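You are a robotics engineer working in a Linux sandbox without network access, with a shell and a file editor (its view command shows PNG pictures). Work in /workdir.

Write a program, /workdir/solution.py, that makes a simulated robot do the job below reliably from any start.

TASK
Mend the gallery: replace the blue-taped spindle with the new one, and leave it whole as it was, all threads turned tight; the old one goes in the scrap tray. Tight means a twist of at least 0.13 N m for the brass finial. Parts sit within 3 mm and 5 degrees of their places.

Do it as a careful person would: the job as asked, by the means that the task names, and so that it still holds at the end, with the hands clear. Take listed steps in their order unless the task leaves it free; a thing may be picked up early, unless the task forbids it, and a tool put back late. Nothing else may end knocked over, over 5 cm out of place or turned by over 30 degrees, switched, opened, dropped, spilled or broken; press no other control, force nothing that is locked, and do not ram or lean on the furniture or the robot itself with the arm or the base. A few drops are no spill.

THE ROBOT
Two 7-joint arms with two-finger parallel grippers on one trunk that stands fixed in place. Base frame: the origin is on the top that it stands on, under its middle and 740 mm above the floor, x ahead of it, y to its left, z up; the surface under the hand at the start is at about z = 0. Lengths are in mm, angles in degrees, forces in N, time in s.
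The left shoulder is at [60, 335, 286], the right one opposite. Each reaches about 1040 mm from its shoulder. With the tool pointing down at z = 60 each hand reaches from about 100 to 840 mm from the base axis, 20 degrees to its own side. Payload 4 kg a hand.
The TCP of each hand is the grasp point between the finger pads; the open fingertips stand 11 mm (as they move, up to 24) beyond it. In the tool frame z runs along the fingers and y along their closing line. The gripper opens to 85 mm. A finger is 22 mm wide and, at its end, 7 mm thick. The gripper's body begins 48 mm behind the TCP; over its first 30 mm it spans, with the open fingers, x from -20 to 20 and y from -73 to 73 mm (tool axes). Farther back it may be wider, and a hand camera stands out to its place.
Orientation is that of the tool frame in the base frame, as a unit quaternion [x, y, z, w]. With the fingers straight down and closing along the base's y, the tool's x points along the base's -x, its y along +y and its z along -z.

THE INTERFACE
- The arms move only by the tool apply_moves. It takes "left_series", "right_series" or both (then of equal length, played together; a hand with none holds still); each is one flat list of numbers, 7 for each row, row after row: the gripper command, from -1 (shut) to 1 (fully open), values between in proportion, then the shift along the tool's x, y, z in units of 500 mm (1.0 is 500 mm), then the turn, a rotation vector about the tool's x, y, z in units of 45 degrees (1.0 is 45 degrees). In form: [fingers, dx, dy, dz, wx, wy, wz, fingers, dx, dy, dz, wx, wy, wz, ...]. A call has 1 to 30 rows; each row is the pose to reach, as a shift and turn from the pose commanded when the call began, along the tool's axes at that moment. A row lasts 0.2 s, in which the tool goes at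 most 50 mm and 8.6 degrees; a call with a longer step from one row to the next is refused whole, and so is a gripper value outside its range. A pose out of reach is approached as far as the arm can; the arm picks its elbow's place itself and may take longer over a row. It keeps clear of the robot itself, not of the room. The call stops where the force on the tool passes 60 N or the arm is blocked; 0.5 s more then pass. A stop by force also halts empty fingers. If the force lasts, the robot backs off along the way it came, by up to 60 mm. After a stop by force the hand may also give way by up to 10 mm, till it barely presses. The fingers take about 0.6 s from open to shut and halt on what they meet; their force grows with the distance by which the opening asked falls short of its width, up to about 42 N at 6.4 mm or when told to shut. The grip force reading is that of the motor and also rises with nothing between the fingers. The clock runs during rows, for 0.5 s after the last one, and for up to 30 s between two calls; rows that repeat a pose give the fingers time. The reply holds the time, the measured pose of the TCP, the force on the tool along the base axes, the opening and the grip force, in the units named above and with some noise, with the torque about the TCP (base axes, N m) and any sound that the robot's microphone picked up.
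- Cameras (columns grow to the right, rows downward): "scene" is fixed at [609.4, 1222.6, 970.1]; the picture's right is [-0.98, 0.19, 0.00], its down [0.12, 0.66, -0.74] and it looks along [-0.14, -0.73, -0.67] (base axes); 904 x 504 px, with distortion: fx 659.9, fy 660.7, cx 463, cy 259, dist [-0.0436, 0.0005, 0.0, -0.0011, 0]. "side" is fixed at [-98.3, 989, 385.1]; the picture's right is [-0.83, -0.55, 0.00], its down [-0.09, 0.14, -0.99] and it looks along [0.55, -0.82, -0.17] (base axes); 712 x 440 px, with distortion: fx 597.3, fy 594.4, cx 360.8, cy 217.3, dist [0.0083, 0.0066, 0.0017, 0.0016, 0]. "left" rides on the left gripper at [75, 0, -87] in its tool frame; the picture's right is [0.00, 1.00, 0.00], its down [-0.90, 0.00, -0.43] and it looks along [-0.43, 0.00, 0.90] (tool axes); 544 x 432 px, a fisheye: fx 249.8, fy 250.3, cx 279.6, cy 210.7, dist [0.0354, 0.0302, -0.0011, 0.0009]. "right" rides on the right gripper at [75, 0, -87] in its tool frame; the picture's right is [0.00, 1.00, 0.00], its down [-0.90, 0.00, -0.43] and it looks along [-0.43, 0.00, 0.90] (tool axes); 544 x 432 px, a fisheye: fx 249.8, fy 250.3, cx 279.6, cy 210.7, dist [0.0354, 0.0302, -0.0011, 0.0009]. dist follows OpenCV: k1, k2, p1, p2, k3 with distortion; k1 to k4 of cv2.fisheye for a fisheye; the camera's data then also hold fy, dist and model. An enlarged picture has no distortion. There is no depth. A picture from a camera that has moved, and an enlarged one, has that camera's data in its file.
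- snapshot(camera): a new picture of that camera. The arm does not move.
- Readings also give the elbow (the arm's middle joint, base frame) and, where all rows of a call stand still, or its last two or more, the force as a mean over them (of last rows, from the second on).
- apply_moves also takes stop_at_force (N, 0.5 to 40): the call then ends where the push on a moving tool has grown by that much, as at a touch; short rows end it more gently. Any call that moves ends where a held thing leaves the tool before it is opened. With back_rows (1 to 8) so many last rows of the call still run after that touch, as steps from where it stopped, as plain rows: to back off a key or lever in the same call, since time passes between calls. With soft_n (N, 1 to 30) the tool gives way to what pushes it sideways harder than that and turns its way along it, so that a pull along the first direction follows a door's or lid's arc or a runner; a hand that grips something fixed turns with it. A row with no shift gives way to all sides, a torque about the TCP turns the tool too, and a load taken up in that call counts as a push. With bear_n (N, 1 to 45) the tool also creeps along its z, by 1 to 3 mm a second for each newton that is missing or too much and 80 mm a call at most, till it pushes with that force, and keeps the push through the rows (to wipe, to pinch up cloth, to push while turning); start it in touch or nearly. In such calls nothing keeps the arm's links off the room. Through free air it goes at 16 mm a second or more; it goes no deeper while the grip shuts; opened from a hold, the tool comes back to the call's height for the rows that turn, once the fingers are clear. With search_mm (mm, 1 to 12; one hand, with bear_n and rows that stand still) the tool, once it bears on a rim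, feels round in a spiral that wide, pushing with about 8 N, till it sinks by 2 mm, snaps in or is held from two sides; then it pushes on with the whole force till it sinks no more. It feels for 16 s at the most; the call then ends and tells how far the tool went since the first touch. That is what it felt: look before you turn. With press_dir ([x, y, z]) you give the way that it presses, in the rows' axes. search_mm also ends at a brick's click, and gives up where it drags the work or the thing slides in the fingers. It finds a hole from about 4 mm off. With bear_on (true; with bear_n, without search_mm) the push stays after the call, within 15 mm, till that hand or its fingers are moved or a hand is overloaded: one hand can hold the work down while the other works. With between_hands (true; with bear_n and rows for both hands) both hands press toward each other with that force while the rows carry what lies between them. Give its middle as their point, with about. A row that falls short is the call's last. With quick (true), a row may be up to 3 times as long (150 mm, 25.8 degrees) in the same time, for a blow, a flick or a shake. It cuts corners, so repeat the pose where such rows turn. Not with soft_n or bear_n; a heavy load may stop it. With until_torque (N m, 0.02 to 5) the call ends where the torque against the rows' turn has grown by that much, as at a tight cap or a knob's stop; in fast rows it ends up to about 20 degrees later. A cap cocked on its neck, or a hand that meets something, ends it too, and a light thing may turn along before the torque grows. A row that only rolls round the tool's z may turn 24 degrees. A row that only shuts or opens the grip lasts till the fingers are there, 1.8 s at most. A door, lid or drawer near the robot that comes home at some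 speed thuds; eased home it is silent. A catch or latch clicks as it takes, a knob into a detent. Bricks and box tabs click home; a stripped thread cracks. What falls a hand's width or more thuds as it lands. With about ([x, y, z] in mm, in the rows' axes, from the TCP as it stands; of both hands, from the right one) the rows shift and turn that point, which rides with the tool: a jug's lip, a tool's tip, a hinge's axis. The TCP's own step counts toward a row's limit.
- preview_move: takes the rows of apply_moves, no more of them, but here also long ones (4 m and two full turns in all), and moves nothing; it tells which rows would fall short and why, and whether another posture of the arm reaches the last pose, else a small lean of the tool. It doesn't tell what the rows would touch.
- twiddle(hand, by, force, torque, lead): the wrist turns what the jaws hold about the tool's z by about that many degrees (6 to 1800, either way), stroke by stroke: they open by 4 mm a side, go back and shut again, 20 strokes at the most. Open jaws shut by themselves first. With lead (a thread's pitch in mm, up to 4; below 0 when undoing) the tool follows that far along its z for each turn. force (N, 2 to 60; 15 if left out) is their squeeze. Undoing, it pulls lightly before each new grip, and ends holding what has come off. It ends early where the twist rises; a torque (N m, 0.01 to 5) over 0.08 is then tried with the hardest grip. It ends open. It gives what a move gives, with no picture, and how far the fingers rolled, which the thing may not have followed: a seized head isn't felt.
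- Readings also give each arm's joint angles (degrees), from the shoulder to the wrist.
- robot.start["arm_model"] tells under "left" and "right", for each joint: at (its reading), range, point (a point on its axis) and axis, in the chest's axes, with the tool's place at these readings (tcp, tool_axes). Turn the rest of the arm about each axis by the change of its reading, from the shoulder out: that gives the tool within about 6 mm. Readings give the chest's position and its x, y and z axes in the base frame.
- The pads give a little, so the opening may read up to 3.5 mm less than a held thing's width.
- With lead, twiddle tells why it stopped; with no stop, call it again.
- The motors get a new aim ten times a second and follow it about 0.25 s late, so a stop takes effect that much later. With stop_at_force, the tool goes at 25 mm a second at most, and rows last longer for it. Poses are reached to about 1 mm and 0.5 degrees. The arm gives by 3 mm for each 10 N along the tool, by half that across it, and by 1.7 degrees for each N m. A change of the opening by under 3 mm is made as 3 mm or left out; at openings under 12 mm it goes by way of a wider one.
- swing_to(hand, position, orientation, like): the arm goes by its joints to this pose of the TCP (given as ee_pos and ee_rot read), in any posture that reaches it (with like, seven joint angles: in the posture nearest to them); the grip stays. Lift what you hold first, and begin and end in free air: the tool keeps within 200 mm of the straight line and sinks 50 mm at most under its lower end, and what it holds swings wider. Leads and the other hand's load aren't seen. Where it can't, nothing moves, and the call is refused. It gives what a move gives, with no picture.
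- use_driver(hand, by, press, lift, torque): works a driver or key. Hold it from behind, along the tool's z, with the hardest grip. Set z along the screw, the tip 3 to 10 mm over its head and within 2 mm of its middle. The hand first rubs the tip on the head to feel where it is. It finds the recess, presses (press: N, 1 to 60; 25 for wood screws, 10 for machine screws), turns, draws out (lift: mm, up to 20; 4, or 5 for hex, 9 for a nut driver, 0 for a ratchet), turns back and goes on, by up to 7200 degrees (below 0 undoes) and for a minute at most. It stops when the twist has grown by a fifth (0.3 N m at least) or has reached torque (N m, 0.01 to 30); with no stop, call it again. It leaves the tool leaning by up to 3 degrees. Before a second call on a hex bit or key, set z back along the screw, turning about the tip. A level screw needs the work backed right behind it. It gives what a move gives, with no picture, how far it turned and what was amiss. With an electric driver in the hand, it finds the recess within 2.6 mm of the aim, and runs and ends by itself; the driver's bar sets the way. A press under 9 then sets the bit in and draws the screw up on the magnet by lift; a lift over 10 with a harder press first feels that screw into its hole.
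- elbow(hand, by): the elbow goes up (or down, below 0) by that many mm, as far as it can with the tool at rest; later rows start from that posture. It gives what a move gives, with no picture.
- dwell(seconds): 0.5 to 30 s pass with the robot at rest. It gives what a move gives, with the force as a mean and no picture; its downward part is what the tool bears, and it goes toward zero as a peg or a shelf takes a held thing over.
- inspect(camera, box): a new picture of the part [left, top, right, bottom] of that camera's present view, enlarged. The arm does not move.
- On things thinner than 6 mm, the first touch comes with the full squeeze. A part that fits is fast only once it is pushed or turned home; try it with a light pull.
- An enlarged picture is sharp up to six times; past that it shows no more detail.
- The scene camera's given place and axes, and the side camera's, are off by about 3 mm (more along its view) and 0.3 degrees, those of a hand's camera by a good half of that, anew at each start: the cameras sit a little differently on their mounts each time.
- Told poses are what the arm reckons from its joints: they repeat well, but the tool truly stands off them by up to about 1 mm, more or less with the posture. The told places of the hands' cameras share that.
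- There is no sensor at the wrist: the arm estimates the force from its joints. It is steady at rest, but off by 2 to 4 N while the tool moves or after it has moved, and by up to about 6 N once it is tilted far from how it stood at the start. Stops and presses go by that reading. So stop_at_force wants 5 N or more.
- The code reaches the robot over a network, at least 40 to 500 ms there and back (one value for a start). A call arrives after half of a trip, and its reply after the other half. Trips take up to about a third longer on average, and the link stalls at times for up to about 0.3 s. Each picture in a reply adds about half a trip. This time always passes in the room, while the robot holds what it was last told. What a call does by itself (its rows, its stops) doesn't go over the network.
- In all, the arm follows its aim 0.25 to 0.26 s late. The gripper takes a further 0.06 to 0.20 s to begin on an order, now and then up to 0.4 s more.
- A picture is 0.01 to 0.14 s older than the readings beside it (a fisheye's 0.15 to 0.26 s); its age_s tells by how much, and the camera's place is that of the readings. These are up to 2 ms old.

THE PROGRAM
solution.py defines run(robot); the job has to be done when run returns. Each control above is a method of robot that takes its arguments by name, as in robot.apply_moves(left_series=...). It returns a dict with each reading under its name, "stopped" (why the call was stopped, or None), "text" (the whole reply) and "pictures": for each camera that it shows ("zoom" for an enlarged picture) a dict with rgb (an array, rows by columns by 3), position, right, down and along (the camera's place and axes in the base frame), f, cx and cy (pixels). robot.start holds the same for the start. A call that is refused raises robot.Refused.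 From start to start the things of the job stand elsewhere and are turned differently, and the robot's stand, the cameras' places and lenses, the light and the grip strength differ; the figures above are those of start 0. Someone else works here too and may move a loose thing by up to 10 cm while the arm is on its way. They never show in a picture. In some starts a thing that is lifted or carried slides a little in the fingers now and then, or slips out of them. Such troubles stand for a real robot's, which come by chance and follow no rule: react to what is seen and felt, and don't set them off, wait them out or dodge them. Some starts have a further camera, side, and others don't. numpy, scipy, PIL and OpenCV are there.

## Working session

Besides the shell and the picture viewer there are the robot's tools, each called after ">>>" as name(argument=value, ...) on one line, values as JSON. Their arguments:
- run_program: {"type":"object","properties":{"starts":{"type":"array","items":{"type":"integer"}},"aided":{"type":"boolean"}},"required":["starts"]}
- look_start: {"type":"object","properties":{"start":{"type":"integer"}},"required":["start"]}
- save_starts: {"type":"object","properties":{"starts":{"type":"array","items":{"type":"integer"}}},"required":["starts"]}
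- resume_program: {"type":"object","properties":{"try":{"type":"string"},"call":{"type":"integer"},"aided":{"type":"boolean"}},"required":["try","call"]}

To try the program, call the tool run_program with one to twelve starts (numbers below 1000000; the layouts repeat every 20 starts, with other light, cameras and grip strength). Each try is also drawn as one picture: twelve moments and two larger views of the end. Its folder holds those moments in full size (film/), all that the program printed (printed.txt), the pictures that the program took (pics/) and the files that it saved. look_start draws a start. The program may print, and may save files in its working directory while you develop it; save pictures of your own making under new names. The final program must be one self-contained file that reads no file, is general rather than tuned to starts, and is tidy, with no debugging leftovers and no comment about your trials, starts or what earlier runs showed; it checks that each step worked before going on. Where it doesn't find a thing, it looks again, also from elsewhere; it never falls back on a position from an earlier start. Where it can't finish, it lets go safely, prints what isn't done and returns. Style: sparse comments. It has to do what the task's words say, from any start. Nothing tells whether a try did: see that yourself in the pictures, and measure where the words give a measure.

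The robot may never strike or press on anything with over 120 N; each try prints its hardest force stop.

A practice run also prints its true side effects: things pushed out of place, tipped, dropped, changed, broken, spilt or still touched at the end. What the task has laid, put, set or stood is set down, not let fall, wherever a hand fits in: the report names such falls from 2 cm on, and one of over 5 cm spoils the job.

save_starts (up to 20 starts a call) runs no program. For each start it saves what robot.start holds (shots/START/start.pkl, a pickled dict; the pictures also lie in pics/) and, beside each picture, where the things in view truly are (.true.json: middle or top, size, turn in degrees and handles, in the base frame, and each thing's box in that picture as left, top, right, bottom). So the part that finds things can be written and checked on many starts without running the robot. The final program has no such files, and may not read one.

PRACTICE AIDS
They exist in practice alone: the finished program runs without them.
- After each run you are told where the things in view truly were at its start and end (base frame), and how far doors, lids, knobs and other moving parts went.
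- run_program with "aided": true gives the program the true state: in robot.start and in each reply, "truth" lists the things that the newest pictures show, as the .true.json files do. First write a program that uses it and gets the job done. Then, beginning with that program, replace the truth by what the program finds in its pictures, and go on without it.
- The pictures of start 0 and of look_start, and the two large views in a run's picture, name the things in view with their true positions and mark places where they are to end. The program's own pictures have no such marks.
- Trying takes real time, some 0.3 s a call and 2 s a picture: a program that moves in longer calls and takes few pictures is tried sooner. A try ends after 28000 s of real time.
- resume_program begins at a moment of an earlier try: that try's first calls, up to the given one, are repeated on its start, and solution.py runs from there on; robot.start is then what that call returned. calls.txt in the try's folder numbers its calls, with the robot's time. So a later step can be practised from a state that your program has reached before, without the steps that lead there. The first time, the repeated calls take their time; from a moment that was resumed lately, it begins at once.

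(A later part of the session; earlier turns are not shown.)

>>> run_program(starts=[0,3,4,6,25,29], aided=true)

```text
start 0: the program ran to its end; ended at 1431 s after 606 calls; force stops 0; side effects: gallery split was dropped, not set down; picture: runs/022_start0/film.png
truly, at the start (base frame, mm): spindle middle [416.0, 390.0, 76.0], turned -180.0 degrees; spindle middle [372.0, 390.0, 76.0], turned -180.0 degrees; spindle middle [522.0, 302.0, 67.0], turned 144.0 degrees; spindle middle [284.0, 390.0, 76.0], turned -180.0 degrees; top rail middle [350.0, 390.0, 128.0], turned 180.0 degrees; brass finial middle [462.0, 390.0, 155.0], turned -180.0 degrees; brass finial middle [238.0, 390.0, 155.0], turned -180.0 degrees; blue-taped spindle middle [328.0, 390.0, 76.0], turned -180.0 degrees; scrap tray top [668.0, 390.0, 4.0], turned -179.0 degrees; broad diamond middle [375.0, 78.0, 10.0], turned -86.0 degrees; broad diamond middle [470.0, 30.0, 10.0], turned -99.0 degrees; broad diamond middle [280.0, 30.0, 10.0], turned -82.0 degrees; broad diamond middle [470.0, 125.0, 10.0], turned -83.0 degrees; parquetry leaflet middle [639.0, 10.0, 133.0], turned -90.0 degrees; broad diamond middle [280.0, 125.0, 10.0], turned -96.0 degrees; ten-sided frame middle [335.0, -150.0, 12.0], turned -90.0 degrees
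truly, at the end (base frame, mm): spindle middle [415.0, 391.0, 76.0], turned -179.0 degrees; spindle middle [371.0, 390.0, 76.0], turned -179.0 degrees; spindle middle [522.0, 302.0, 67.0], turned 144.0 degrees; spindle middle [284.0, 390.0, 76.0], turned -179.0 degrees; top rail middle [349.0, 230.0, 7.0], turned 180.0 degrees; brass finial middle [386.0, 290.0, 20.0], turned 85.0 degrees; brass finial middle [315.0, 294.0, 20.0], turned 78.0 degrees; blue-taped spindle middle [409.0, 338.0, 53.0], turned -176.0 degrees; scrap tray top [668.0, 390.0, 4.0], turned -179.0 degrees; gallery base middle [350.0, 390.0, 77.0], turned -180.0 degrees; spindle block middle [522.0, 302.0, 11.0], turned 144.0 degrees; slim diamond middle [375.0, -378.0, 10.0], turned -86.0 degrees; broad diamond middle [470.0, 125.0, 10.0], turned -83.0 degrees; broad diamond middle [280.0, 125.0, 10.0], turned -96.0 degrees; slim diamond middle [470.0, -330.0, 10.0], turned -99.0 degrees; ten-sided frame middle [335.0, -150.0, 12.0], turned -90.0 degrees
INJECT old (60, -40, 250)
FAILED bring old spindle | the old spindle slipped out of the fingers | t 482.8 #165
FAILED see_scrapped old spindle | the old spindle is not in the tray | t 489.4 #170
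FAILED bring old spindle | the old spindle is not where it should be | t 636.4 #238
FAILED see_scrapped old spindle | the old spindle is not in the tray | t 649.9 #245
FAILED bring old spindle | the old spindle is not where it should be | t 795.9 #311
FAILED see_scrapped old spindle | the old spindle is not in the tray | t 803.9 #316
FAILED bring old spindle | the old spindle is not where it should be | t 950.8 #382
FAILED see_scrapped old spindle | the old spindle is not in the tray | t 962.1 #389
FAILED bring old spindle | the old spindle is not where it should be | t 1110.5 #457
FAILED see_scrapped old spindle | the old spindle is not in the tray | t 1117.2 #462
FAILED bring old spindle | the old spindle is not where it should be | t 1264.1 #530
FAILED see_scrapped old spindle | the old spindle is not in the tray | t 1271.4 #535
FAILED bring old spindle | the old spindle is not where it should be | t 1420.3 #600
FAILED see_scrapped old spindle | the old spindle is not in the tray | t 1427.0 #605
Stopped: the old spindle is not in the tray. Not done: scrap the old spindle, fit the new spindle, put the rail back, put on the far finial, tighten the far finial, put on the near finial, tighten the near finial

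start 3: the program ran to its end; ended at 1226 s after 565 calls; force stops 0; side effects: none; picture: runs/022_start3/film.png
truly, at the start (base frame, mm): spindle middle [416.0, 290.0, 76.0], turned -180.0 degrees; spindle middle [372.0, 290.0, 76.0], turned -180.0 degrees; spindle middle [566.0, 259.0, 67.0], turned -160.0 degrees; spindle middle [284.0, 290.0, 76.0], turned -180.0 degrees; top rail middle [350.0, 290.0, 128.0], turned 180.0 degrees; brass finial middle [462.0, 290.0, 155.0], turned -180.0 degrees; brass finial middle [238.0, 290.0, 155.0], turned -180.0 degrees; blue-taped spindle middle [328.0, 290.0, 76.0], turned -180.0 degrees; scrap tray top [687.0, 262.0, 4.0], turned -180.0 degrees; broad diamond middle [375.0, -22.0, 10.0], turned -86.0 degrees; broad diamond middle [280.0, 25.0, 10.0], turned -96.0 degrees; broad diamond middle [470.0, 25.0, 10.0], turned -83.0 degrees; broad diamond middle [280.0, -70.0, 10.0], turned -82.0 degrees; broad diamond middle [470.0, -70.0, 10.0], turned -99.0 degrees; parquetry leaflet middle [639.0, -90.0, 133.0], turned -90.0 degrees; gallery base middle [350.0, 290.0, 77.0], turned -180.0 degrees
truly, at the end (base frame, mm): spindle middle [415.0, 289.0, 76.0], turned -179.0 degrees; spindle middle [371.0, 290.0, 76.0], turned -179.0 degrees; spindle middle [328.0, 291.0, 76.0], turned -139.0 degrees; spindle middle [283.0, 290.0, 76.0], turned 179.0 degrees; top rail middle [349.0, 290.0, 128.0], turned 180.0 degrees; brass finial middle [461.0, 289.0, 155.0], turned 111.0 degrees; brass finial middle [379.0, 98.0, 13.0], turned -12.0 degrees; blue-taped spindle middle [691.0, 264.0, 12.0], turned 0.0 degrees; scrap tray top [687.0, 262.0, 4.0], turned -180.0 degrees; gallery base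 middle [349.0, 290.0, 77.0], turned 180.0 degrees; spindle block middle [566.0, 259.0, 11.0], turned -160.0 degrees; ten-sided frame middle [335.0, -250.0, 12.0], turned -90.0 degrees; slim diamond middle [375.0, -478.0, 10.0], turned -86.0 degrees; slim diamond middle [470.0, -430.0, 10.0], turned -99.0 degrees
INJECT new (120, -20, 291)
FAILED bring new spindle | the new spindle slipped out of the fingers | t 456.4 #184
FAILED see_fitted new spindle | the new spindle is not where it should be | t 461.4 #188
INJECT near (-100, -70, 215)
FAILED bring near finial | the near finial slipped out of the fingers | t 836.6 #365
FAILED measure_on_post near finial | the near finial is not where it should be | t 845.5 #371
FAILED bring near finial | the near finial is held askew | t 879.7 #388
FAILED measure_on_post near finial | the near finial is not where it should be | t 905.4 #402
FAILED bring near finial | the near finial is held askew | t 941.2 #419
FAILED measure_on_post near finial | the near finial is not where it should be | t 971.6 #435
FAILED bring near finial | the near finial is held askew | t 1005.1 #452
FAILED measure_on_post near finial | the near finial is not where it should be | t 1030.0 #466
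FAILED bring near finial | the near finial is held askew | t 1065.8 #483
FAILED measure_on_post near finial | the near finial is not where it should be | t 1096.2 #499
FAILED bring near finial | the near finial is held askew | t 1129.5 #516
FAILED measure_on_post near finial | the near finial is not where it should be | t 1154.5 #530
FAILED bring near finial | the near finial is held askew | t 1192.0 #548
FAILED measure_on_post near finial | the near finial is not where it should be | t 1222.6 #564
Stopped: the near finial is not where it should be. Not done: put on the near finial, tighten the near finial

start 4: the program ran to its end; ended at 1106 s after 407 calls; force stops 1, the hardest at 62 N; side effects: none; picture: runs/022_start4/film.png
truly, at the start (base frame, mm): spindle middle [416.0, 290.0, 76.0], turned -180.0 degrees; spindle middle [372.0, 290.0, 76.0], turned -180.0 degrees; spindle middle [552.0, 270.0, 67.0], turned 168.0 degrees; spindle middle [284.0, 290.0, 76.0], turned -180.0 degrees; top rail middle [350.0, 290.0, 128.0], turned 180.0 degrees; brass finial middle [462.0, 290.0, 155.0], turned -180.0 degrees; brass finial middle [238.0, 290.0, 155.0], turned -180.0 degrees; blue-taped spindle middle [328.0, 290.0, 76.0], turned -180.0 degrees; scrap tray top [663.0, 225.0, 4.0], turned -180.0 degrees; broad diamond middle [375.0, -22.0, 10.0], turned -86.0 degrees; broad diamond middle [280.0, 25.0, 10.0], turned -96.0 degrees; broad diamond middle [470.0, 25.0, 10.0], turned -83.0 degrees; broad diamond middle [280.0, -70.0, 10.0], turned -82.0 degrees; broad diamond middle [470.0, -70.0, 10.0], turned -99.0 degrees; gallery base middle [350.0, 290.0, 77.0], turned -180.0 degrees; parquetry leaflet middle [639.0, -90.0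, 133.0], turned -90.0 degrees
truly, at the end (base frame, mm): spindle middle [417.0, 289.0, 76.0], turned 177.0 degrees; spindle middle [373.0, 290.0, 76.0], turned -180.0 degrees; spindle middle [329.0, 290.0, 76.0], turned 165.0 degrees; spindle middle [285.0, 290.0, 76.0], turned 176.0 degrees; top rail middle [351.0, 290.0, 128.0], turned 180.0 degrees; brass finial middle [463.0, 289.0, 155.0], turned 100.0 degrees; brass finial middle [239.0, 291.0, 155.0], turned 105.0 degrees; blue-taped spindle middle [662.0, 228.0, 12.0], turned 1.0 degrees; scrap tray top [663.0, 225.0, 4.0], turned -180.0 degrees; gallery base middle [351.0, 290.0, 77.0], turned 180.0 degrees; spindle block middle [552.0, 270.0, 11.0], turned 168.0 degrees; ten-sided frame middle [335.0, -250.0, 12.0], turned -90.0 degrees; slim diamond middle [375.0, -478.0, 10.0], turned -86.0 degrees; slim diamond middle [470.0, -430.0, 10.0], turned -99.0 degrees; scrap tray middle [663.0, 225.0, 18.0], turned -180.0 degrees
INJECT rail (10, -180, 150)
FAILED bring rail | the rail slipped out of the fingers | t 580.1 #221
FAILED see_rail_home rail | the rail is not where it should be | t 592.1 #227
INJECT far (60, -120, 70)
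FAILED bring far finial | stopped in row 17 (left hand): the force on the tool passed its limit at 62 N (the readings are from after the stop); the commanded pose is now the me | t 697.6 #279
FAILED measure_on_post far finial | the far finial is not where it should be | t 733.8 #295

start 6: the program ran to its end; ended at 1215 s after 616 calls; force stops 0; side effects: gallery split was dropped, not set down; picture: runs/022_start6/film.png
truly, at the start (base frame, mm): spindle middle [416.0, 290.0, 76.0], turned -180.0 degrees; spindle middle [372.0, 290.0, 76.0], turned -180.0 degrees; spindle middle [543.0, 353.0, 67.0], turned 176.0 degrees; spindle middle [284.0, 290.0, 76.0], turned -180.0 degrees; top rail middle [350.0, 290.0, 128.0], turned 180.0 degrees; brass finial middle [462.0, 290.0, 155.0], turned -180.0 degrees; brass finial middle [238.0, 290.0, 155.0], turned -180.0 degrees; blue-taped spindle middle [328.0, 290.0, 76.0], turned -180.0 degrees; scrap tray top [664.0, 249.0, 4.0], turned -171.0 degrees; broad diamond middle [470.0, 25.0, 10.0], turned -83.0 degrees; parquetry leaflet middle [639.0, -90.0, 133.0], turned -90.0 degrees; broad diamond middle [375.0, -22.0, 10.0], turned -86.0 degrees; broad diamond middle [470.0, -70.0, 10.0], turned -99.0 degrees; broad diamond middle [280.0, 25.0, 10.0], turned -96.0 degrees; gallery base middle [350.0, 290.0, 77.0], turned -180.0 degrees; broad diamond middle [280.0, -70.0, 10.0], turned -82.0 degrees
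truly, at the end (base frame, mm): spindle middle [415.0, 289.0, 76.0], turned -180.0 degrees; spindle middle [371.0, 289.0, 76.0], turned -180.0 degrees; spindle middle [543.0, 354.0, 67.0], turned 176.0 degrees; spindle middle [283.0, 289.0, 76.0], turned -180.0 degrees; top rail middle [350.0, 131.0, 7.0], turned 180.0 degrees; brass finial middle [385.0, 192.0, 20.0], turned 45.0 degrees; brass finial middle [315.0, 191.0, 20.0], turned 61.0 degrees; blue-taped spindle middle [529.0, 311.0, 13.0], turned 56.0 degrees; scrap tray top [664.0, 249.0, 4.0], turned -171.0 degrees; gallery base middle [349.0, 289.0, 77.0], turned -180.0 degrees; spindle block middle [544.0, 354.0, 11.0], turned 176.0 degrees; ten-sided frame middle [335.0, -250.0, 12.0], turned -90.0 degrees; slim diamond middle [375.0, -478.0, 10.0], turned -86.0 degrees; slim diamond middle [470.0, -430.0, 10.0], turned -99.0 degrees; scrap tray middle [664.0, 249.0, 18.0], turned -171.0 degrees
INJECT old (200, 40, 200)
FAILED bring old spindle | the old spindle slipped out of the fingers | t 420.2 #164
FAILED see_scrapped old spindle | the old spindle is not in the tray | t 425.0 #169
FAILED bring old spindle | the old spindle is not where it should be | t 546.8 #237
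FAILED see_scrapped old spindle | the old spindle is not in the tray | t 556.3 #244
FAILED bring old spindle | the old spindle is not where it should be | t 677.9 #312
FAILED see_scrapped old spindle | the old spindle is not in the tray | t 691.2 #319
FAILED bring old spindle | the old spindle is not where it should be | t 812.8 #387
FAILED see_scrapped old spindle | the old spindle is not in the tray | t 822.3 #394
FAILED bring old spindle | the old spindle is not where it should be | t 944.8 #460
FAILED see_scrapped old spindle | the old spindle is not in the tray | t 951.0 #465
FAILED bring old spindle | the old spindle is not where it should be | t 1071.9 #533
FAILED see_scrapped old spindle | the old spindle is not in the tray | t 1081.3 #540
FAILED bring old spindle | the old spindle is not where it should be | t 1202.2 #608
FAILED see_scrapped old spindle | the old spindle is not in the tray | t 1211.6 #615
Stopped: the old spindle is not in the tray. Not done: scrap the old spindle, fit the new spindle, put the rail back, put on the far finial, tighten the far finial, put on the near finial, tighten the near finial

start 25: the program ran to its end; ended at 1008 s after 445 calls; force stops 0; side effects: none; picture: runs/022_start25/film.png
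truly, at the start (base frame, mm): spindle middle [366.0, 290.0, 76.0], turned -180.0 degrees; spindle middle [322.0, 290.0, 76.0], turned -180.0 degrees; spindle middle [511.0, 226.0, 67.0], turned 168.0 degrees; spindle middle [234.0, 290.0, 76.0], turned -180.0 degrees; top rail middle [300.0, 290.0, 128.0], turned 180.0 degrees; brass finial middle [412.0, 290.0, 155.0], turned -180.0 degrees; brass finial middle [188.0, 290.0, 155.0], turned -180.0 degrees; blue-taped spindle middle [278.0, 290.0, 76.0], turned -180.0 degrees; scrap tray top [621.0, 266.0, 4.0], turned -178.0 degrees; broad diamond middle [420.0, 25.0, 10.0], turned -83.0 degrees; broad diamond middle [325.0, -22.0, 10.0], turned -86.0 degrees; broad diamond middle [420.0, -70.0, 10.0], turned -99.0 degrees; broad diamond middle [230.0, 25.0, 10.0], turned -96.0 degrees; parquetry leaflet middle [589.0, -90.0, 133.0], turned -90.0 degrees; broad diamond middle [230.0, -70.0, 10.0], turned -82.0 degrees; spindle block middle [511.0, 226.0, 11.0], turned 168.0 degrees
truly, at the end (base frame, mm): spindle middle [365.0, 290.0, 76.0], turned 180.0 degrees; spindle middle [321.0, 290.0, 76.0], turned -180.0 degrees; spindle middle [277.0, 291.0, 76.0], turned 165.0 degrees; spindle middle [233.0, 290.0, 76.0], turned -180.0 degrees; top rail middle [298.0, 290.0, 128.0], turned -180.0 degrees; brass finial middle [329.0, 100.0, 13.0], turned -3.0 degrees; brass finial middle [264.0, 189.0, 20.0], turned 69.0 degrees; blue-taped spindle middle [620.0, 266.0, 12.0], turned 2.0 degrees; scrap tray top [621.0, 266.0, 4.0], turned -178.0 degrees; gallery base middle [299.0, 290.0, 77.0], turned 180.0 degrees; spindle block middle [512.0, 226.0, 11.0], turned 168.0 degrees; ten-sided frame middle [285.0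, -250.0, 12.0], turned -90.0 degrees; scrap tray middle [621.0, 266.0, 18.0], turned -178.0 degrees; slim diamond middle [420.0, -430.0, 10.0], turned -99.0 degrees; slim diamond middle [325.0, -478.0, 10.0], turned -86.0 degrees
FAILED bring far finial | the far finial slipped out of the fingers | t 611.4 #255
FAILED measure_on_post far finial | the far finial is not where it should be | t 621.6 #261
FAILED bring far finial | the far finial is held askew | t 658.9 #280
FAILED measure_on_post far finial | the far finial is not where it should be | t 670.8 #286
FAILED bring far finial | the far finial is held askew | t 711.2 #304
FAILED measure_on_post far finial | the far finial is not where it should be | t 740.0 #318
FAILED bring far finial | the far finial is held askew | t 778.3 #335
FAILED measure_on_post far finial | the far finial is not where it should be | t 805.2 #349
FAILED bring far finial | the far finial is held askew | t 843.6 #366
FAILED measure_on_post far finial | the far finial is not where it should be | t 870.6 #380
FAILED bring far finial | the far finial is held askew | t 909.0 #397
FAILED measure_on_post far finial | the far finial is not where it should be | t 935.6 #411
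FAILED bring far finial | the far finial is held askew | t 973.9 #428
FAILED measure_on_post far finial | the far finial is not where it should be | t 1000.6 #442
Stopped: the far finial is not where it should be. Not done: put on the far finial, tighten the far finial, put on the near finial, tighten the near finial

start 29: the program ran to its end; ended at 1008 s after 387 calls; force stops 0; side effects: none; picture: runs/022_start29/film.png
truly, at the start (base frame, mm): spindle middle [366.0, 340.0, 76.0], turned -180.0 degrees; spindle middle [322.0, 340.0, 76.0], turned -180.0 degrees; spindle middle [401.0, 253.0, 67.0], turned 152.0 degrees; spindle middle [234.0, 340.0, 76.0], turned -180.0 degrees; top rail middle [300.0, 340.0, 128.0], turned 180.0 degrees; brass finial middle [412.0, 340.0, 155.0], turned -180.0 degrees; brass finial middle [188.0, 340.0, 155.0], turned -180.0 degrees; blue-taped spindle middle [278.0, 340.0, 76.0], turned -180.0 degrees; scrap tray top [626.0, 312.0, 4.0], turned -178.0 degrees; broad diamond middle [325.0, 28.0, 10.0], turned -86.0 degrees; broad diamond middle [420.0, -20.0, 10.0], turned -99.0 degrees; parquetry leaflet middle [589.0, -40.0, 133.0], turned -90.0 degrees; broad diamond middle [420.0, 75.0, 10.0], turned -83.0 degrees; gallery base middle [300.0, 340.0, 77.0], turned -180.0 degrees; broad diamond middle [230.0, -20.0, 10.0], turned -82.0 degrees; broad diamond middle [230.0, 75.0, 10.0], turned -96.0 degrees
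truly, at the end (base frame, mm): spindle middle [365.0, 339.0, 76.0], turned -179.0 degrees; spindle middle [321.0, 340.0, 76.0], turned 179.0 degrees; spindle middle [277.0, 340.0, 76.0], turned 152.0 degrees; spindle middle [233.0, 341.0, 76.0], turned -179.0 degrees; top rail middle [299.0, 340.0, 128.0], turned 180.0 degrees; brass finial middle [411.0, 339.0, 155.0], turned 124.0 degrees; brass finial middle [187.0, 341.0, 155.0], turned 110.0 degrees; blue-taped spindle middle [629.0, 314.0, 12.0], turned 2.0 degrees; scrap tray top [626.0, 312.0, 4.0], turned -178.0 degrees; gallery base middle [299.0, 340.0, 77.0], turned 180.0 degrees; spindle block middle [401.0, 253.0, 11.0], turned 152.0 degrees; scrap tray middle [626.0, 312.0, 18.0], turned -178.0 degrees; slim diamond middle [420.0, -380.0, 10.0], turned -99.0 degrees; ten-sided frame middle [285.0, -200.0, 12.0], turned -90.0 degrees; slim diamond middle [325.0, -428.0, 10.0], turned -86.0 degrees; broad diamond middle [420.0, 75.0, 10.0], turned -83.0 degrees
FAILED bring old spindle | the scrap tray has moved | t 468.9 #172
```

```bash
cd /workdir && cat src/a_geom.py src/b_shapes.py && wc -l src/*
```

```text
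"""Replace the blue-taped spindle of the gallery, with the left arm and its camera."""
import math
from collections import namedtuple
from contextlib import suppress
from itertools import product

import cv2
import numpy as np
from scipy.optimize import least_squares
from scipy.spatial.transform import Rotation

X, Y, UP = np.eye(3)
Pose = namedtuple('Pose', 'p R')


class Trouble(Exception):
    """A step did not work."""


def vec(*values):
    return np.array(values, float)


def grid(xs, ys, zs=(0,)):
    return np.array(list(product(xs, ys, zs)), float)


def unit(v):
    return v / (np.linalg.norm(v, axis=-1, keepdims=True) + 1e-12)


def spin(rotvec):
    return Rotation.from_rotvec(rotvec, degrees=True).as_matrix()


def rotvec(R):
    return Rotation.from_matrix(R).as_rotvec(degrees=True)


def azimuth(v):
    return math.degrees(math.atan2(v[1], v[0]))


def at_height(p, z):
    return vec(p[0], p[1], z)


def apart(a, b):
    """Distance on the level."""
    return np.linalg.norm((a - b)[..., :2], axis=-1)


def nearest_turn(angle, to, period=360):
    return to + (angle - to + period / 2) % period - period / 2


def upright(p, yaw=0.0):
    return Pose(np.array(p, float), spin(UP * yaw))


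def place(pose, points):
    return pose.p + points @ pose.R.T


def compose(a, b):
    return Pose(a.p + a.R @ b.p, a.R @ b.R)


def inverse(a):
    return Pose(-a.R.T @ a.p, a.R.T)


def down(yaw, lean=0.0):
    """Tool pointing down, its camera toward `yaw`, its body leaning that way by `lean`."""
    return spin(UP * yaw) @ np.diag([1.0, -1.0, -1.0]) @ spin(-Y * lean)


def heading(R):
    q = Rotation.from_matrix(R @ down(0).T).as_quat()
    return math.degrees(2 * math.atan2(q[2], q[3]))


# ---------------------------------------------------------------- shapes

class Lathe:
    """A turned part, given by (z, radius) corners from foot to top."""

    def __init__(self, *corners):
        self.corners = np.array(corners, float)
        self.length = self.corners[-1, 0]
        line = np.vstack([[self.corners[0, 0], 0], self.corners, [self.length, 0]])
        rows, before = [], None
        for a, b in zip(line, line[1:]):
            slope = math.atan2(a[1] - b[1], b[0] - a[0])
            if before is not None:
                rows += [(*a, s) for s in np.linspace(before, slope, 6)]
            rows += [(*c, slope) for c in np.linspace(a, b, 2 + int(np.linalg.norm(b - a)))]
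            before = slope
        z, r, slope = np.array(rows).T[:, :, None]
        around = np.linspace(0, 2 * np.pi, 73)[None]
        cos, sin, one = np.cos(around), np.sin(around), np.ones_like(around)
        self.skin = np.stack([r * cos, r * sin, z * one], -1)
        self.normals = np.stack([np.cos(slope) * cos, np.cos(slope) * sin, np.sin(slope) * one], -1)
        self.hull = self.skin[::3, ::6].reshape(-1, 3)

    def contains(self, points):
        radius = np.interp(points[..., 2], *self.corners.T, left=0, right=0)
        return np.hypot(points[..., 0], points[..., 1]) < radius

    def outline(self, eye):
        """Points of the silhouette seen from `eye`, and its tangents there."""
        facing = np.sum((eye - self.skin) * self.normals, -1)
        both = np.concatenate([self.skin, self.normals], -1)
        found = []
        for f, g in ((facing, both), (facing.T, both.swapaxes(0, 1))):
            flips = f[:-1] * f[1:] < 0
            share = (f[:-1][flips] / (f[:-1][flips] - f[1:][flips]))[:, None]
            found.append(g[:-1][flips] * (1 - share) + g[1:][flips] * share)
        points, normals = np.hsplit(np.vstack(found), 2)
        keep = np.unique(np.round(points / 0.8), axis=0, return_index=True)[1]
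        points, normals, rays = points[keep], unit(normals[keep]), unit(points[keep] - eye)
        along = np.arange(-self.length, self.length, 0.7)[:, None, None]
        free = ~self.contains(points + 0.4 * normals + along * rays).any(0)
        return points[free], np.cross(normals, rays)[free]


class Edges:
    """Fixed edges: points with their tangents."""

    def __init__(self, points, tangents):
        self.points, self.tangents = points, tangents

    def outline(self, eye):
        return self.points, self.tangents


class Group:
    def __init__(self, *members):
        self.members = members

    def outline(self, eye):
        return [np.vstack(part) for part in zip(*[member.outline(eye) for member in self.members])]


class Slab:
    """A box on z = 0: the edges of its top, and the foot of each side that faces the eye."""

    def __init__(self, length, width, height):
        self.top, self.foot = rectangle(length, width, height), rectangle(length, width, 0)
        self.hull = grid((-length / 2, length / 2), (-width / 2, width / 2), (0, height))

    def outline(self, eye):
        points, tangents = self.foot.outline(eye)
        seen = np.sum((eye - points) * np.cross(tangents, UP), -1) > 0
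        return Group(self.top, Edges(points[seen], tangents[seen])).outline(eye)


def circle(centre, radius):
    angles = np.linspace(0, 2 * np.pi, 40, endpoint=False)
    out = np.outer(np.cos(angles), X) + np.outer(np.sin(angles), Y)
    return Edges(np.add(centre, radius * out), np.cross(UP, out))


def line(a, b):
    points = np.linspace(a, b, int(math.dist(a, b) / 2))[1:-1]
    return Edges(points, 0 * points + unit(np.subtract(b, a)))


def rectangle(length, width, z):
    corners = [(x * length / 2, y * width / 2, z) for x, y in ((1, 1), (-1, 1), (-1, -1), (1, -1), (1, 1))]
    return Group(*map(line, corners, corners[1:]))


def hand_points(gap):
    """Points on the fingers, the gripper's body and its camera, in the tool frame."""
    fingers = grid((-11, 11), np.outer((-1, 1), (gap / 2 + 2, gap / 2 + 10)).flat, (22, 0, -20, -40))
    body = grid((-24, 24), range(-72, 73, 12), (-48, -90))
    return np.vstack([fingers, body, grid((58, 92), (-20, 0, 20), (-70, -105))])


POST_X = 112.0
SLOTS = (-66.0, -22.0, 22.0, 66.0)
BASE_TOP, POST_TOP, RAIL_TOP, STUD_TOP, GALLERY_CLEAR = 31.0, 121.0, 135.0, 144.0, 192.0
TENON, SPINDLE_FOOT, BLOCK_FOOT = 8.0, 23.0, 14.0
BALL = 26.0 * UP
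THREAD_TURNS, PITCH = 6, 1.0
FINIAL_LEAN = 8.0

FINIAL = Lathe((0, 11), (11, 11), (11.01, 6), (14, 6), (18, 11.5), (22, 13), (30, 13), (36, 9.7), (40, 2.8))
SPINDLE = Lathe((0, 3), (1, 4), (8, 4), (8.01, 7.5), (15, 7.5), (17, 5), (20.3, 6.8), (21.7, 6.8), (25, 4.9),
                (33.5, 5.9), (43.5, 7.9), (61.5, 7.9), (72, 5.9), (80.2, 4.9), (83.5, 6.8), (85, 6.8),
                (88.2, 5), (90.3, 7.5), (98, 7.5), (98.01, 4), (105, 4), (106, 3))
POST = Group(Lathe((0, 2.9), (22, 2.9), (23, 2)), circle((0, 0, 0), 11))
STUD_END = Group(Lathe((14, 2.9), (22, 2.9), (23, 2)), circle((0, 0, 23), 2))
RAIL = Slab(270, 30, 14)
RAIL_HOLE = circle((POST_X, 0, 14), 3.63)
RAIL_FRONT = Group(RAIL_HOLE, *[line((28, y, 14), (135, y, 14)) for y in (-15, 15)])
SOCKET = circle((0, 0, 0), 4.4)

   81 src/a_geom.py
  118 src/b_shapes.py
  372 src/c_vision.py
  161 src/d_arm.py
  573 src/e_job.py
   72 src/z_debug.py
 1377 total
```

```bash
cd /workdir && cat src/c_vision.py
```

```text
# ---------------------------------------------------------------- vision

class View:
    """A picture of the hand's camera; `mount` corrects the camera's told place and axes."""

    def __init__(self, picture, mount):
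        self.lens = picture
        self.rgb = cv2.GaussianBlur(picture['rgb'].astype(np.float32), (0, 0), 0.8)
        axes = np.column_stack([picture[k] for k in ('right', 'down', 'along')])
        self.told = Pose(np.array(picture['position'], float), Rotation.from_matrix(axes).as_matrix())
        self.remount(mount)

    def remount(self, mount):
        self.eye, self.axes = compose(self.told, Pose(mount[:3], spin(mount[3:])))
        return self

    def project(self, points):
        lens = self.lens
        x, y, z = np.moveaxis((points - self.eye) @ self.axes, -1, 0)
        if lens.get('model') == 'fisheye':
            r = np.hypot(x, y) + 1e-9
            angle = np.arctan2(r, z)
            scale = angle * np.polyval([*lens['dist'][::-1], 1], angle ** 2) / r
        else:
            scale = 1 / np.maximum(z, 1e-3)
        return np.stack([lens['cx'] + lens['f'] * x * scale,
                         lens['cy'] + lens.get('fy', lens['f']) * y * scale], -1)

    def inside(self, pixels, margin=3):
        size = np.array(self.rgb.shape[1::-1])
        return ((pixels > margin) & (pixels < size - 1 - margin)).all(-1)

    def sample(self, pixels, image=None):
        image = self.rgb if image is None else image
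        flat = pixels.reshape(-1, 2).astype(np.float32)
        rows = np.resize(flat, (len(flat) // 1024 + 1, 1024, 2))
        values = cv2.remap(image, rows, None, cv2.INTER_LINEAR, borderMode=cv2.BORDER_REPLICATE)
        return values.reshape(-1, *image.shape[2:])[:len(flat)].reshape(*pixels.shape[:-1], *image.shape[2:])

    def find(self, mask, points):
        pixels = self.project(points)
        return self.sample(pixels, mask) * self.inside(pixels)

    def pixel_size(self, point):
        return np.linalg.norm(point - self.eye) / self.lens['f']

    def outline(self, shape, pose):
        """The shape's edge points in its own frame, their pixels and their normals in the picture."""
        local, tangents = shape.outline(pose.R.T @ (self.eye - pose.p))
        points = place(pose, local)
        pixels = self.project(points)
        across = unit((self.project(points + 0.1 * tangents @ pose.R.T) - pixels)[:, ::-1] * [1, -1])
        seen = np.flatnonzero(self.inside(pixels))
        cell = max(2.0, 0.8 / self.pixel_size(pose.p))
        keep = seen[np.unique(np.round(pixels[seen] / cell), axis=0, return_index=True)[1]]
        return local[keep], pixels[keep], across[keep]

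    def contrast(self, pixels, across):
        step = self.sample(pixels + 1.2 * across) - self.sample(pixels - 1.2 * across)
        return np.linalg.norm(step, axis=-1)

    def edges(self, pixels, across, reach):
        """Offset and strength of the plainest edge within `reach` pixels of each point."""
        offsets = np.arange(-math.ceil(2 * reach) - 1, math.ceil(2 * reach) + 2) / 2
        lines = pixels[:, None] + offsets[:, None] * across[:, None]
        side = across[:, None, ::-1] * [1, -1]
        strength = sum(self.contrast(lines + k * side, across[:, None]) for k in (-1.5, 0, 1.5)) / 3
        a, b, c = strength[:, :-2], strength[:, 1:-1], strength[:, 2:]
        peaks = np.where((b >= a) & (b > c), b, 0)
        best = np.argmax(peaks * np.exp(-0.5 * (offsets[1:-1] / reach) ** 2), 1)
        pick = np.arange(len(best)), best
        fine = (a - c)[pick] / np.minimum((a - 2 * b + c)[pick], -1e-6) / 4
        return offsets[1:-1][best] + np.clip(fine, -0.25, 0.25), peaks[pick]


def sweep(views, shape, pose, reach, ways=(X, Y)):
    """Shift a pose by up to `reach` mm along two ways, to where its outline lies best on edges."""
    step = max(reach / 16, 0.8 * min(view.pixel_size(pose.p) for view in views))
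    run = np.arange(-math.ceil(reach / step), math.ceil(reach / step) + 1) * step
    shifts = grid(run, run)[:, :2] @ ways
    score = np.zeros(len(shifts))
    for view in views:
        local, _, across = view.outline(shape, pose)
        if len(local):
            pixels = view.project(place(pose, local) + shifts[:, None])
            wide = across * max(1.0, 0.6 * step / view.pixel_size(pose.p))
            score += np.tanh(view.contrast(pixels, wide) / 40).sum(1)
    return Pose(pose.p + shifts[np.argmax(score)], pose.R)


def fit(views, shape, guess, give, reach, axes=np.eye(3)):
    """Fit a shape to the edges within `reach` mm of a guess.

    `give` says how far it may be off, along and about the axes (mm, degrees). Several views may
    disagree a little. Returns the pose and the share of the outline that lies on an edge.
    """
    give = vec(*give, *[0.5 * (len(views) > 1)] * 2 * len(views))
    free = give > 0
    pose = sweep(views, shape, guess, reach, axes.T[np.argsort(-give[:3], kind='stable')[:2]])
    state = np.zeros(len(give))
    state[:3] = (pose.p - guess.p) @ axes
    slips = state[6:].reshape(-1, 2)

    def posed(values):
        state[free] = values
        return Pose(guess.p + axes @ state[:3], spin(axes @ state[3:6]) @ guess.R)

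    def misfit(values):
        now, parts = posed(values), [values / give[free]]
        for view, slip, local, found, across, weight in matches:
            off = (view.project(place(now, local)) - found) * view.pixel_size(now.p) + slip
            parts.append(weight * np.arcsinh(np.sum(off * across, -1) / 0.12))
        return np.concatenate(parts)

    for width in [3] * (len(views) > 1) + [1.5, 0.75, 0.5, 0.4]:
        matches, hits = [], []
        for view, slip in zip(views, slips):
            local, pixels, across = view.outline(shape, pose)
            if len(local):
                size = view.pixel_size(pose.p)
                pixels = pixels + slip / size
                offset, strength = view.edges(pixels, across, max(2.0, width / size))
                weight = 0.5 * np.clip((strength - 6) / 20, 0, 1)
                matches.append((view, slip, local, pixels + offset[:, None] * across, across, weight))
                hits.append((strength > 10) & (np.abs(offset) < max(0.9, 0.3 / size)))
        if not matches:
            return pose, 0.0
        pose = posed(least_squares(misfit, state[free].copy(), max_nfev=15).x)
    return pose, float(np.concatenate(hits).mean()) * (np.abs(slips).max() < 2)


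def measure(name, views, shape, guesses, give, reach, least, axes=np.eye(3)):
    """The best fit from one of the guesses; later ones have to be plainly better."""
    fits = [fit(views, shape, guess, give, reach, axes) for guess in guesses]
    best = max(share for _, share in fits)
    if best < least:
        raise Trouble(f'the {name} is not where it should be')
    return next(pose for pose, share in fits if share > best - 0.03)


def tints(rgb):
    """Redness (red over green) and yellowness (green over blue), as logarithms."""
    return -np.diff(np.log(rgb + 4), axis=-1)


class Colours:
    """Tells materials apart, by the light's grey and the bench's colour as seen on the spot."""

    def __init__(self, view):
        found = tints(view.rgb)[(view.rgb.min(-1) > 70) & (view.rgb.max(-1) < 250)]
        self.grey, self.bench = np.median(found, 0), None
        for _ in range(4):
            self.grey = np.median(found[np.abs(found - self.grey).max(1) < 0.08], 0)

    def mask(self, view, name):
        red, yellow = np.moveaxis(tints(view.rgb) - self.grey, -1, 0)
        found = {'brass': (yellow > 0.4) & (yellow > red + 0.15) & (red > -0.1),
                 'spindle': (red > 0.28) & (yellow > 0.14) & (yellow < red + 0.15),
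                 'tape': (red + yellow < -0.5) & (yellow < -0.2),
                 'tray': (red > 0.45) & (yellow < 0.1)}[name]
        return (found & (view.rgb.max(-1) > 45)).astype(np.float32)

    def bare(self, view):
        off = np.abs(tints(view.rgb) - tints(self.bench)).max(-1)
        return ((off < 0.11) & (view.rgb.mean(-1) > 0.68 * self.bench.mean())).astype(np.float32)

    def over_bare_bench(self, views, points):
        """Points that some view sees against the bare bench: nothing can be there."""
        return np.any([view.find(self.bare(view), points) > 0.5 for view in views], 0)


class Plan:
    """A map of the bench on which pictures are laid out at a given height."""
    STEP = 2.0

    def __init__(self):
        xs, ys = np.arange(80, 860, self.STEP), np.arange(-100, 640, self.STEP)
        self.points = grid(xs, ys).reshape(len(xs), len(ys), 3)

    def lay(self, view, image, z):
        return view.find(image, self.points + z * UP)

    def at(self, image, points):
        cells = np.round((points - self.points[0, 0])[..., :2] / self.STEP).astype(int)
        cells = np.clip(cells, 0, np.array(image.shape[:2]) - 1)
        return image[cells[..., 0], cells[..., 1]]

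    def disc(self, radius):
        size = 2 * round(radius / self.STEP) + 1
        return cv2.getStructuringElement(cv2.MORPH_ELLIPSE, (size, size))

    def mean(self, image, radius):
        disc = self.disc(radius).astype(np.float32)
        return cv2.filter2D(image, -1, disc / disc.sum())

    def peaks(self, score, least, spacing=20):
        score = cv2.GaussianBlur(score, (0, 0), 1.0)
        tops = (score >= cv2.dilate(score, self.disc(spacing))) & (score > least)
        return list(self.points[tops][np.argsort(-score[tops])])

    def balls(self, mask, least):
        return self.peaks(1.5 * self.mean(mask, 13) - 1.5 * self.mean(mask, 26), least)

    def bars(self, mask, length, width, least):
        """Middles and directions of bars that stand out from what is round them."""
        run = np.arange(-(length // 4) - 8, length // 4 + 9) * self.STEP
        offsets = grid(run, run).reshape(len(run), len(run), 3)
        yaws, scores = np.arange(0, 180, 600 / length), []
        for yaw in yaws:
            beyond = (np.abs(offsets @ spin(UP * yaw))[..., :2] - (length / 2, width / 2)).max(-1)
            inner, outer = beyond < 0, (beyond > 2) & (beyond < 12)
            scores.append(cv2.filter2D(mask, -1, inner / inner.sum() - outer / outer.sum()))
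        best = np.argmax(scores, 0)
        return [(p, yaws[self.at(best, p)]) for p in self.peaks(np.max(scores, 0), least, length / 3)]

    def blobs(self, mask, close):
        mask = cv2.morphologyEx((mask > 0.5).astype(np.uint8), cv2.MORPH_CLOSE, self.disc(close))
        count, labels = cv2.connectedComponents(mask)
        return sorted((self.points[labels == k] for k in range(1, count)), key=len, reverse=True)


PLAN = Plan()
LEVEL = (4, 4, 0, 0, 0, 0)


def frame_between(near, far):
    return upright(at_height((near + far) / 2, 0), azimuth(far - near))


def gallery_in(view, colours):
    balls = []
    for spot in PLAN.balls(PLAN.lay(view, colours.mask(view, 'brass'), RAIL_TOP + BALL[2]), 0.3)[:6]:
        pose, share = fit([view], FINIAL, upright(at_height(spot, RAIL_TOP)), LEVEL, 8)
        balls.append((pose.p, share))
    pairs = [(s + t, a, b) for a, s in balls for b, t in balls
             if a[0] < b[0] and abs(apart(a, b) - 2 * POST_X) < 8 and min(s, t) > 0.45]
    return frame_between(*max(pairs, key=lambda pair: pair[0])[1:]) if pairs else None


def tray_in(view, colours):
    for points in PLAN.blobs(PLAN.lay(view, colours.mask(view, 'tray'), 35), 4)[:2]:
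        centre, size, angle = cv2.minAreaRect(points[:, :2].astype(np.float32))
        if 158 < max(size) < 190 and 90 < min(size) < 120:
            return upright(vec(*centre, 0), angle + 90 * (size[0] < size[1]))
    return None


def standing_spindles(views, colours, foot):
    """Places where a slim upright thing of the spindles' wood shows in all the views."""
    scores = []
    for view in views:
        wood = colours.mask(view, 'spindle')
        column = np.mean([PLAN.lay(view, wood, foot + z) for z in range(12, 100, 12)], 0)
        scores.append(1.5 * PLAN.mean(column, 4) - 1.2 * PLAN.mean(column, 20))
    return PLAN.peaks(np.mean(scores, 0).astype(np.float32), 0.3)


def clearance_in(views, colours):
    """For each place on the plan, the distance to the nearest spot not seen as bare bench."""
    bare = cv2.medianBlur(colours.over_bare_bench(views, PLAN.points).astype(np.uint8), 5)
    return cv2.distanceTransform(bare, cv2.DIST_L2, 5) * PLAN.STEP


def cover_in(views, colours, z):
    """For each place on the plan, the share of the views in which something covers the bench."""
    return np.mean([PLAN.lay(view, 1 - colours.bare(view), z) for view in views], 0)


# ---------------------------------------------------------------- loose parts

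def lying(middle, along, yaw, height, rise=0.0):
    """A turned part on its side, its top toward `yaw`, with the point `along` its axis over `middle`."""
    R = spin(UP * yaw) @ spin(Y * (90 - rise))
    return Pose(at_height(middle - along * R[:, 2], height), R)


def pinch(point, yaw, lean, tips=25.0):
    """The grip on a point close above the bench, with the fingertips just clear of it."""
    R = down(yaw, lean)
    height = -tips * R[2, 2] + 11 * abs(R[2, 0])
    return Pose(point + R[:, 2] * (height - point[2]) / R[2, 2], R)


def around_ball(ball, yaw, lean, depth=7.0):
    R = down(yaw, lean)
    return Pose(ball - depth * R[:, 2], R)


class Part:
    """A part's slant is the angle from the tool's axis to its own, toward the camera."""
    span = 0.0

    def __init__(self, name):
        self.name = name
        self.left_at = self.spot = None

    def is_itself(self, views, colours, pose):
        return True

    def may_rest(self, slant):
        return True


class Finial(Part):
    shape = held_shape = FINIAL
    width, gap, size, sight = 26.0, 38.0, 36.0, (20 * UP, 30)

    def __init__(self, name, post):
        super().__init__(name)
        self.post, self.seated = post, None

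    def sightings(self, views, colours):
        brass = np.mean([PLAN.lay(view, colours.mask(view, 'brass'), 18) for view in views], 0)
        return [(p, [upright(p)] + [lying(p, 20, yaw, 11, 5.2) for yaw in range(0, 360, 30)])
                for p in PLAN.balls(brass, 0.22)]

    def grips(self, pose):
        ball, axis = place(pose, BALL), pose.R[:, 2]
        if axis[2] > 0.7:
            return [around_ball(ball, yaw, lean) for lean in (FINIAL_LEAN, 20, 35)
                    for yaw in (-90, 0, -45, 45, 90, -135, 135)]
        return [pinch(ball, azimuth(axis) + turn, lean)
                for turn, lean in ((0, 35), (0, 0), (180, 0), (0, -20), (180, 20), (180, -20))]

    def resting(self, slant):
        """The hand's heading and lean that stand it up, or else lay it down."""
        if -45 < slant < 60:
            return (90 if slant > 20 else -90), -slant
        return -90, math.copysign(85, slant) - slant


class Rail(Part):
    shape, held_shape = RAIL, RAIL_FRONT
    width, gap, size, span, sight = 30.0, 46.0, 150.0, 120.0, (vec(POST_X - 20, 0, 14), 36)

    def sightings(self, views, colours):
        return [(p, [upright(p, nearest_turn(yaw, 0, 180))])
                for p, yaw in PLAN.bars(cover_in(views, colours, 7), 270, 32, 0.4)]

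    def grips(self, pose):
        grips = [pinch(vec(8, 0, 7), 0, lean, 23) for lean in (0, 12, 24)]
        return [compose(pose, grip) for grip in grips]

    def resting(self, slant):
        return 0, -slant


class Spindle(Part):
    shape = held_shape = SPINDLE
    width, gap, size, span, sight = 15.0, 28.0, 70.0, 50.0, (53 * UP, 36)

    def __init__(self, name, taped):
        super().__init__(name)
        self.taped = taped

    def sightings(self, views, colours):
        return [(p, [lying(p, 53, yaw, 7.8)]) for p, yaw in PLAN.bars(cover_in(views, colours, 8), 104, 14, 0.35)]

    def is_itself(self, views, colours, pose):
        axis = place(pose, np.outer(range(20, 87, 2), UP))
        return self.taped == (max(view.find(colours.mask(view, 'tape'), axis).sum() for view in views) > 2)

    def grips(self, pose):
        return [pinch(place(pose, 53 * UP), azimuth(pose.R[:, 2]) + turn, lean)
                for lean in (-25, 0, 20) for turn in (180, 0)]

    def resting(self, slant):
        return 0, max(-90 - slant, -55)

    def may_rest(self, slant):
        return slant < -75
```

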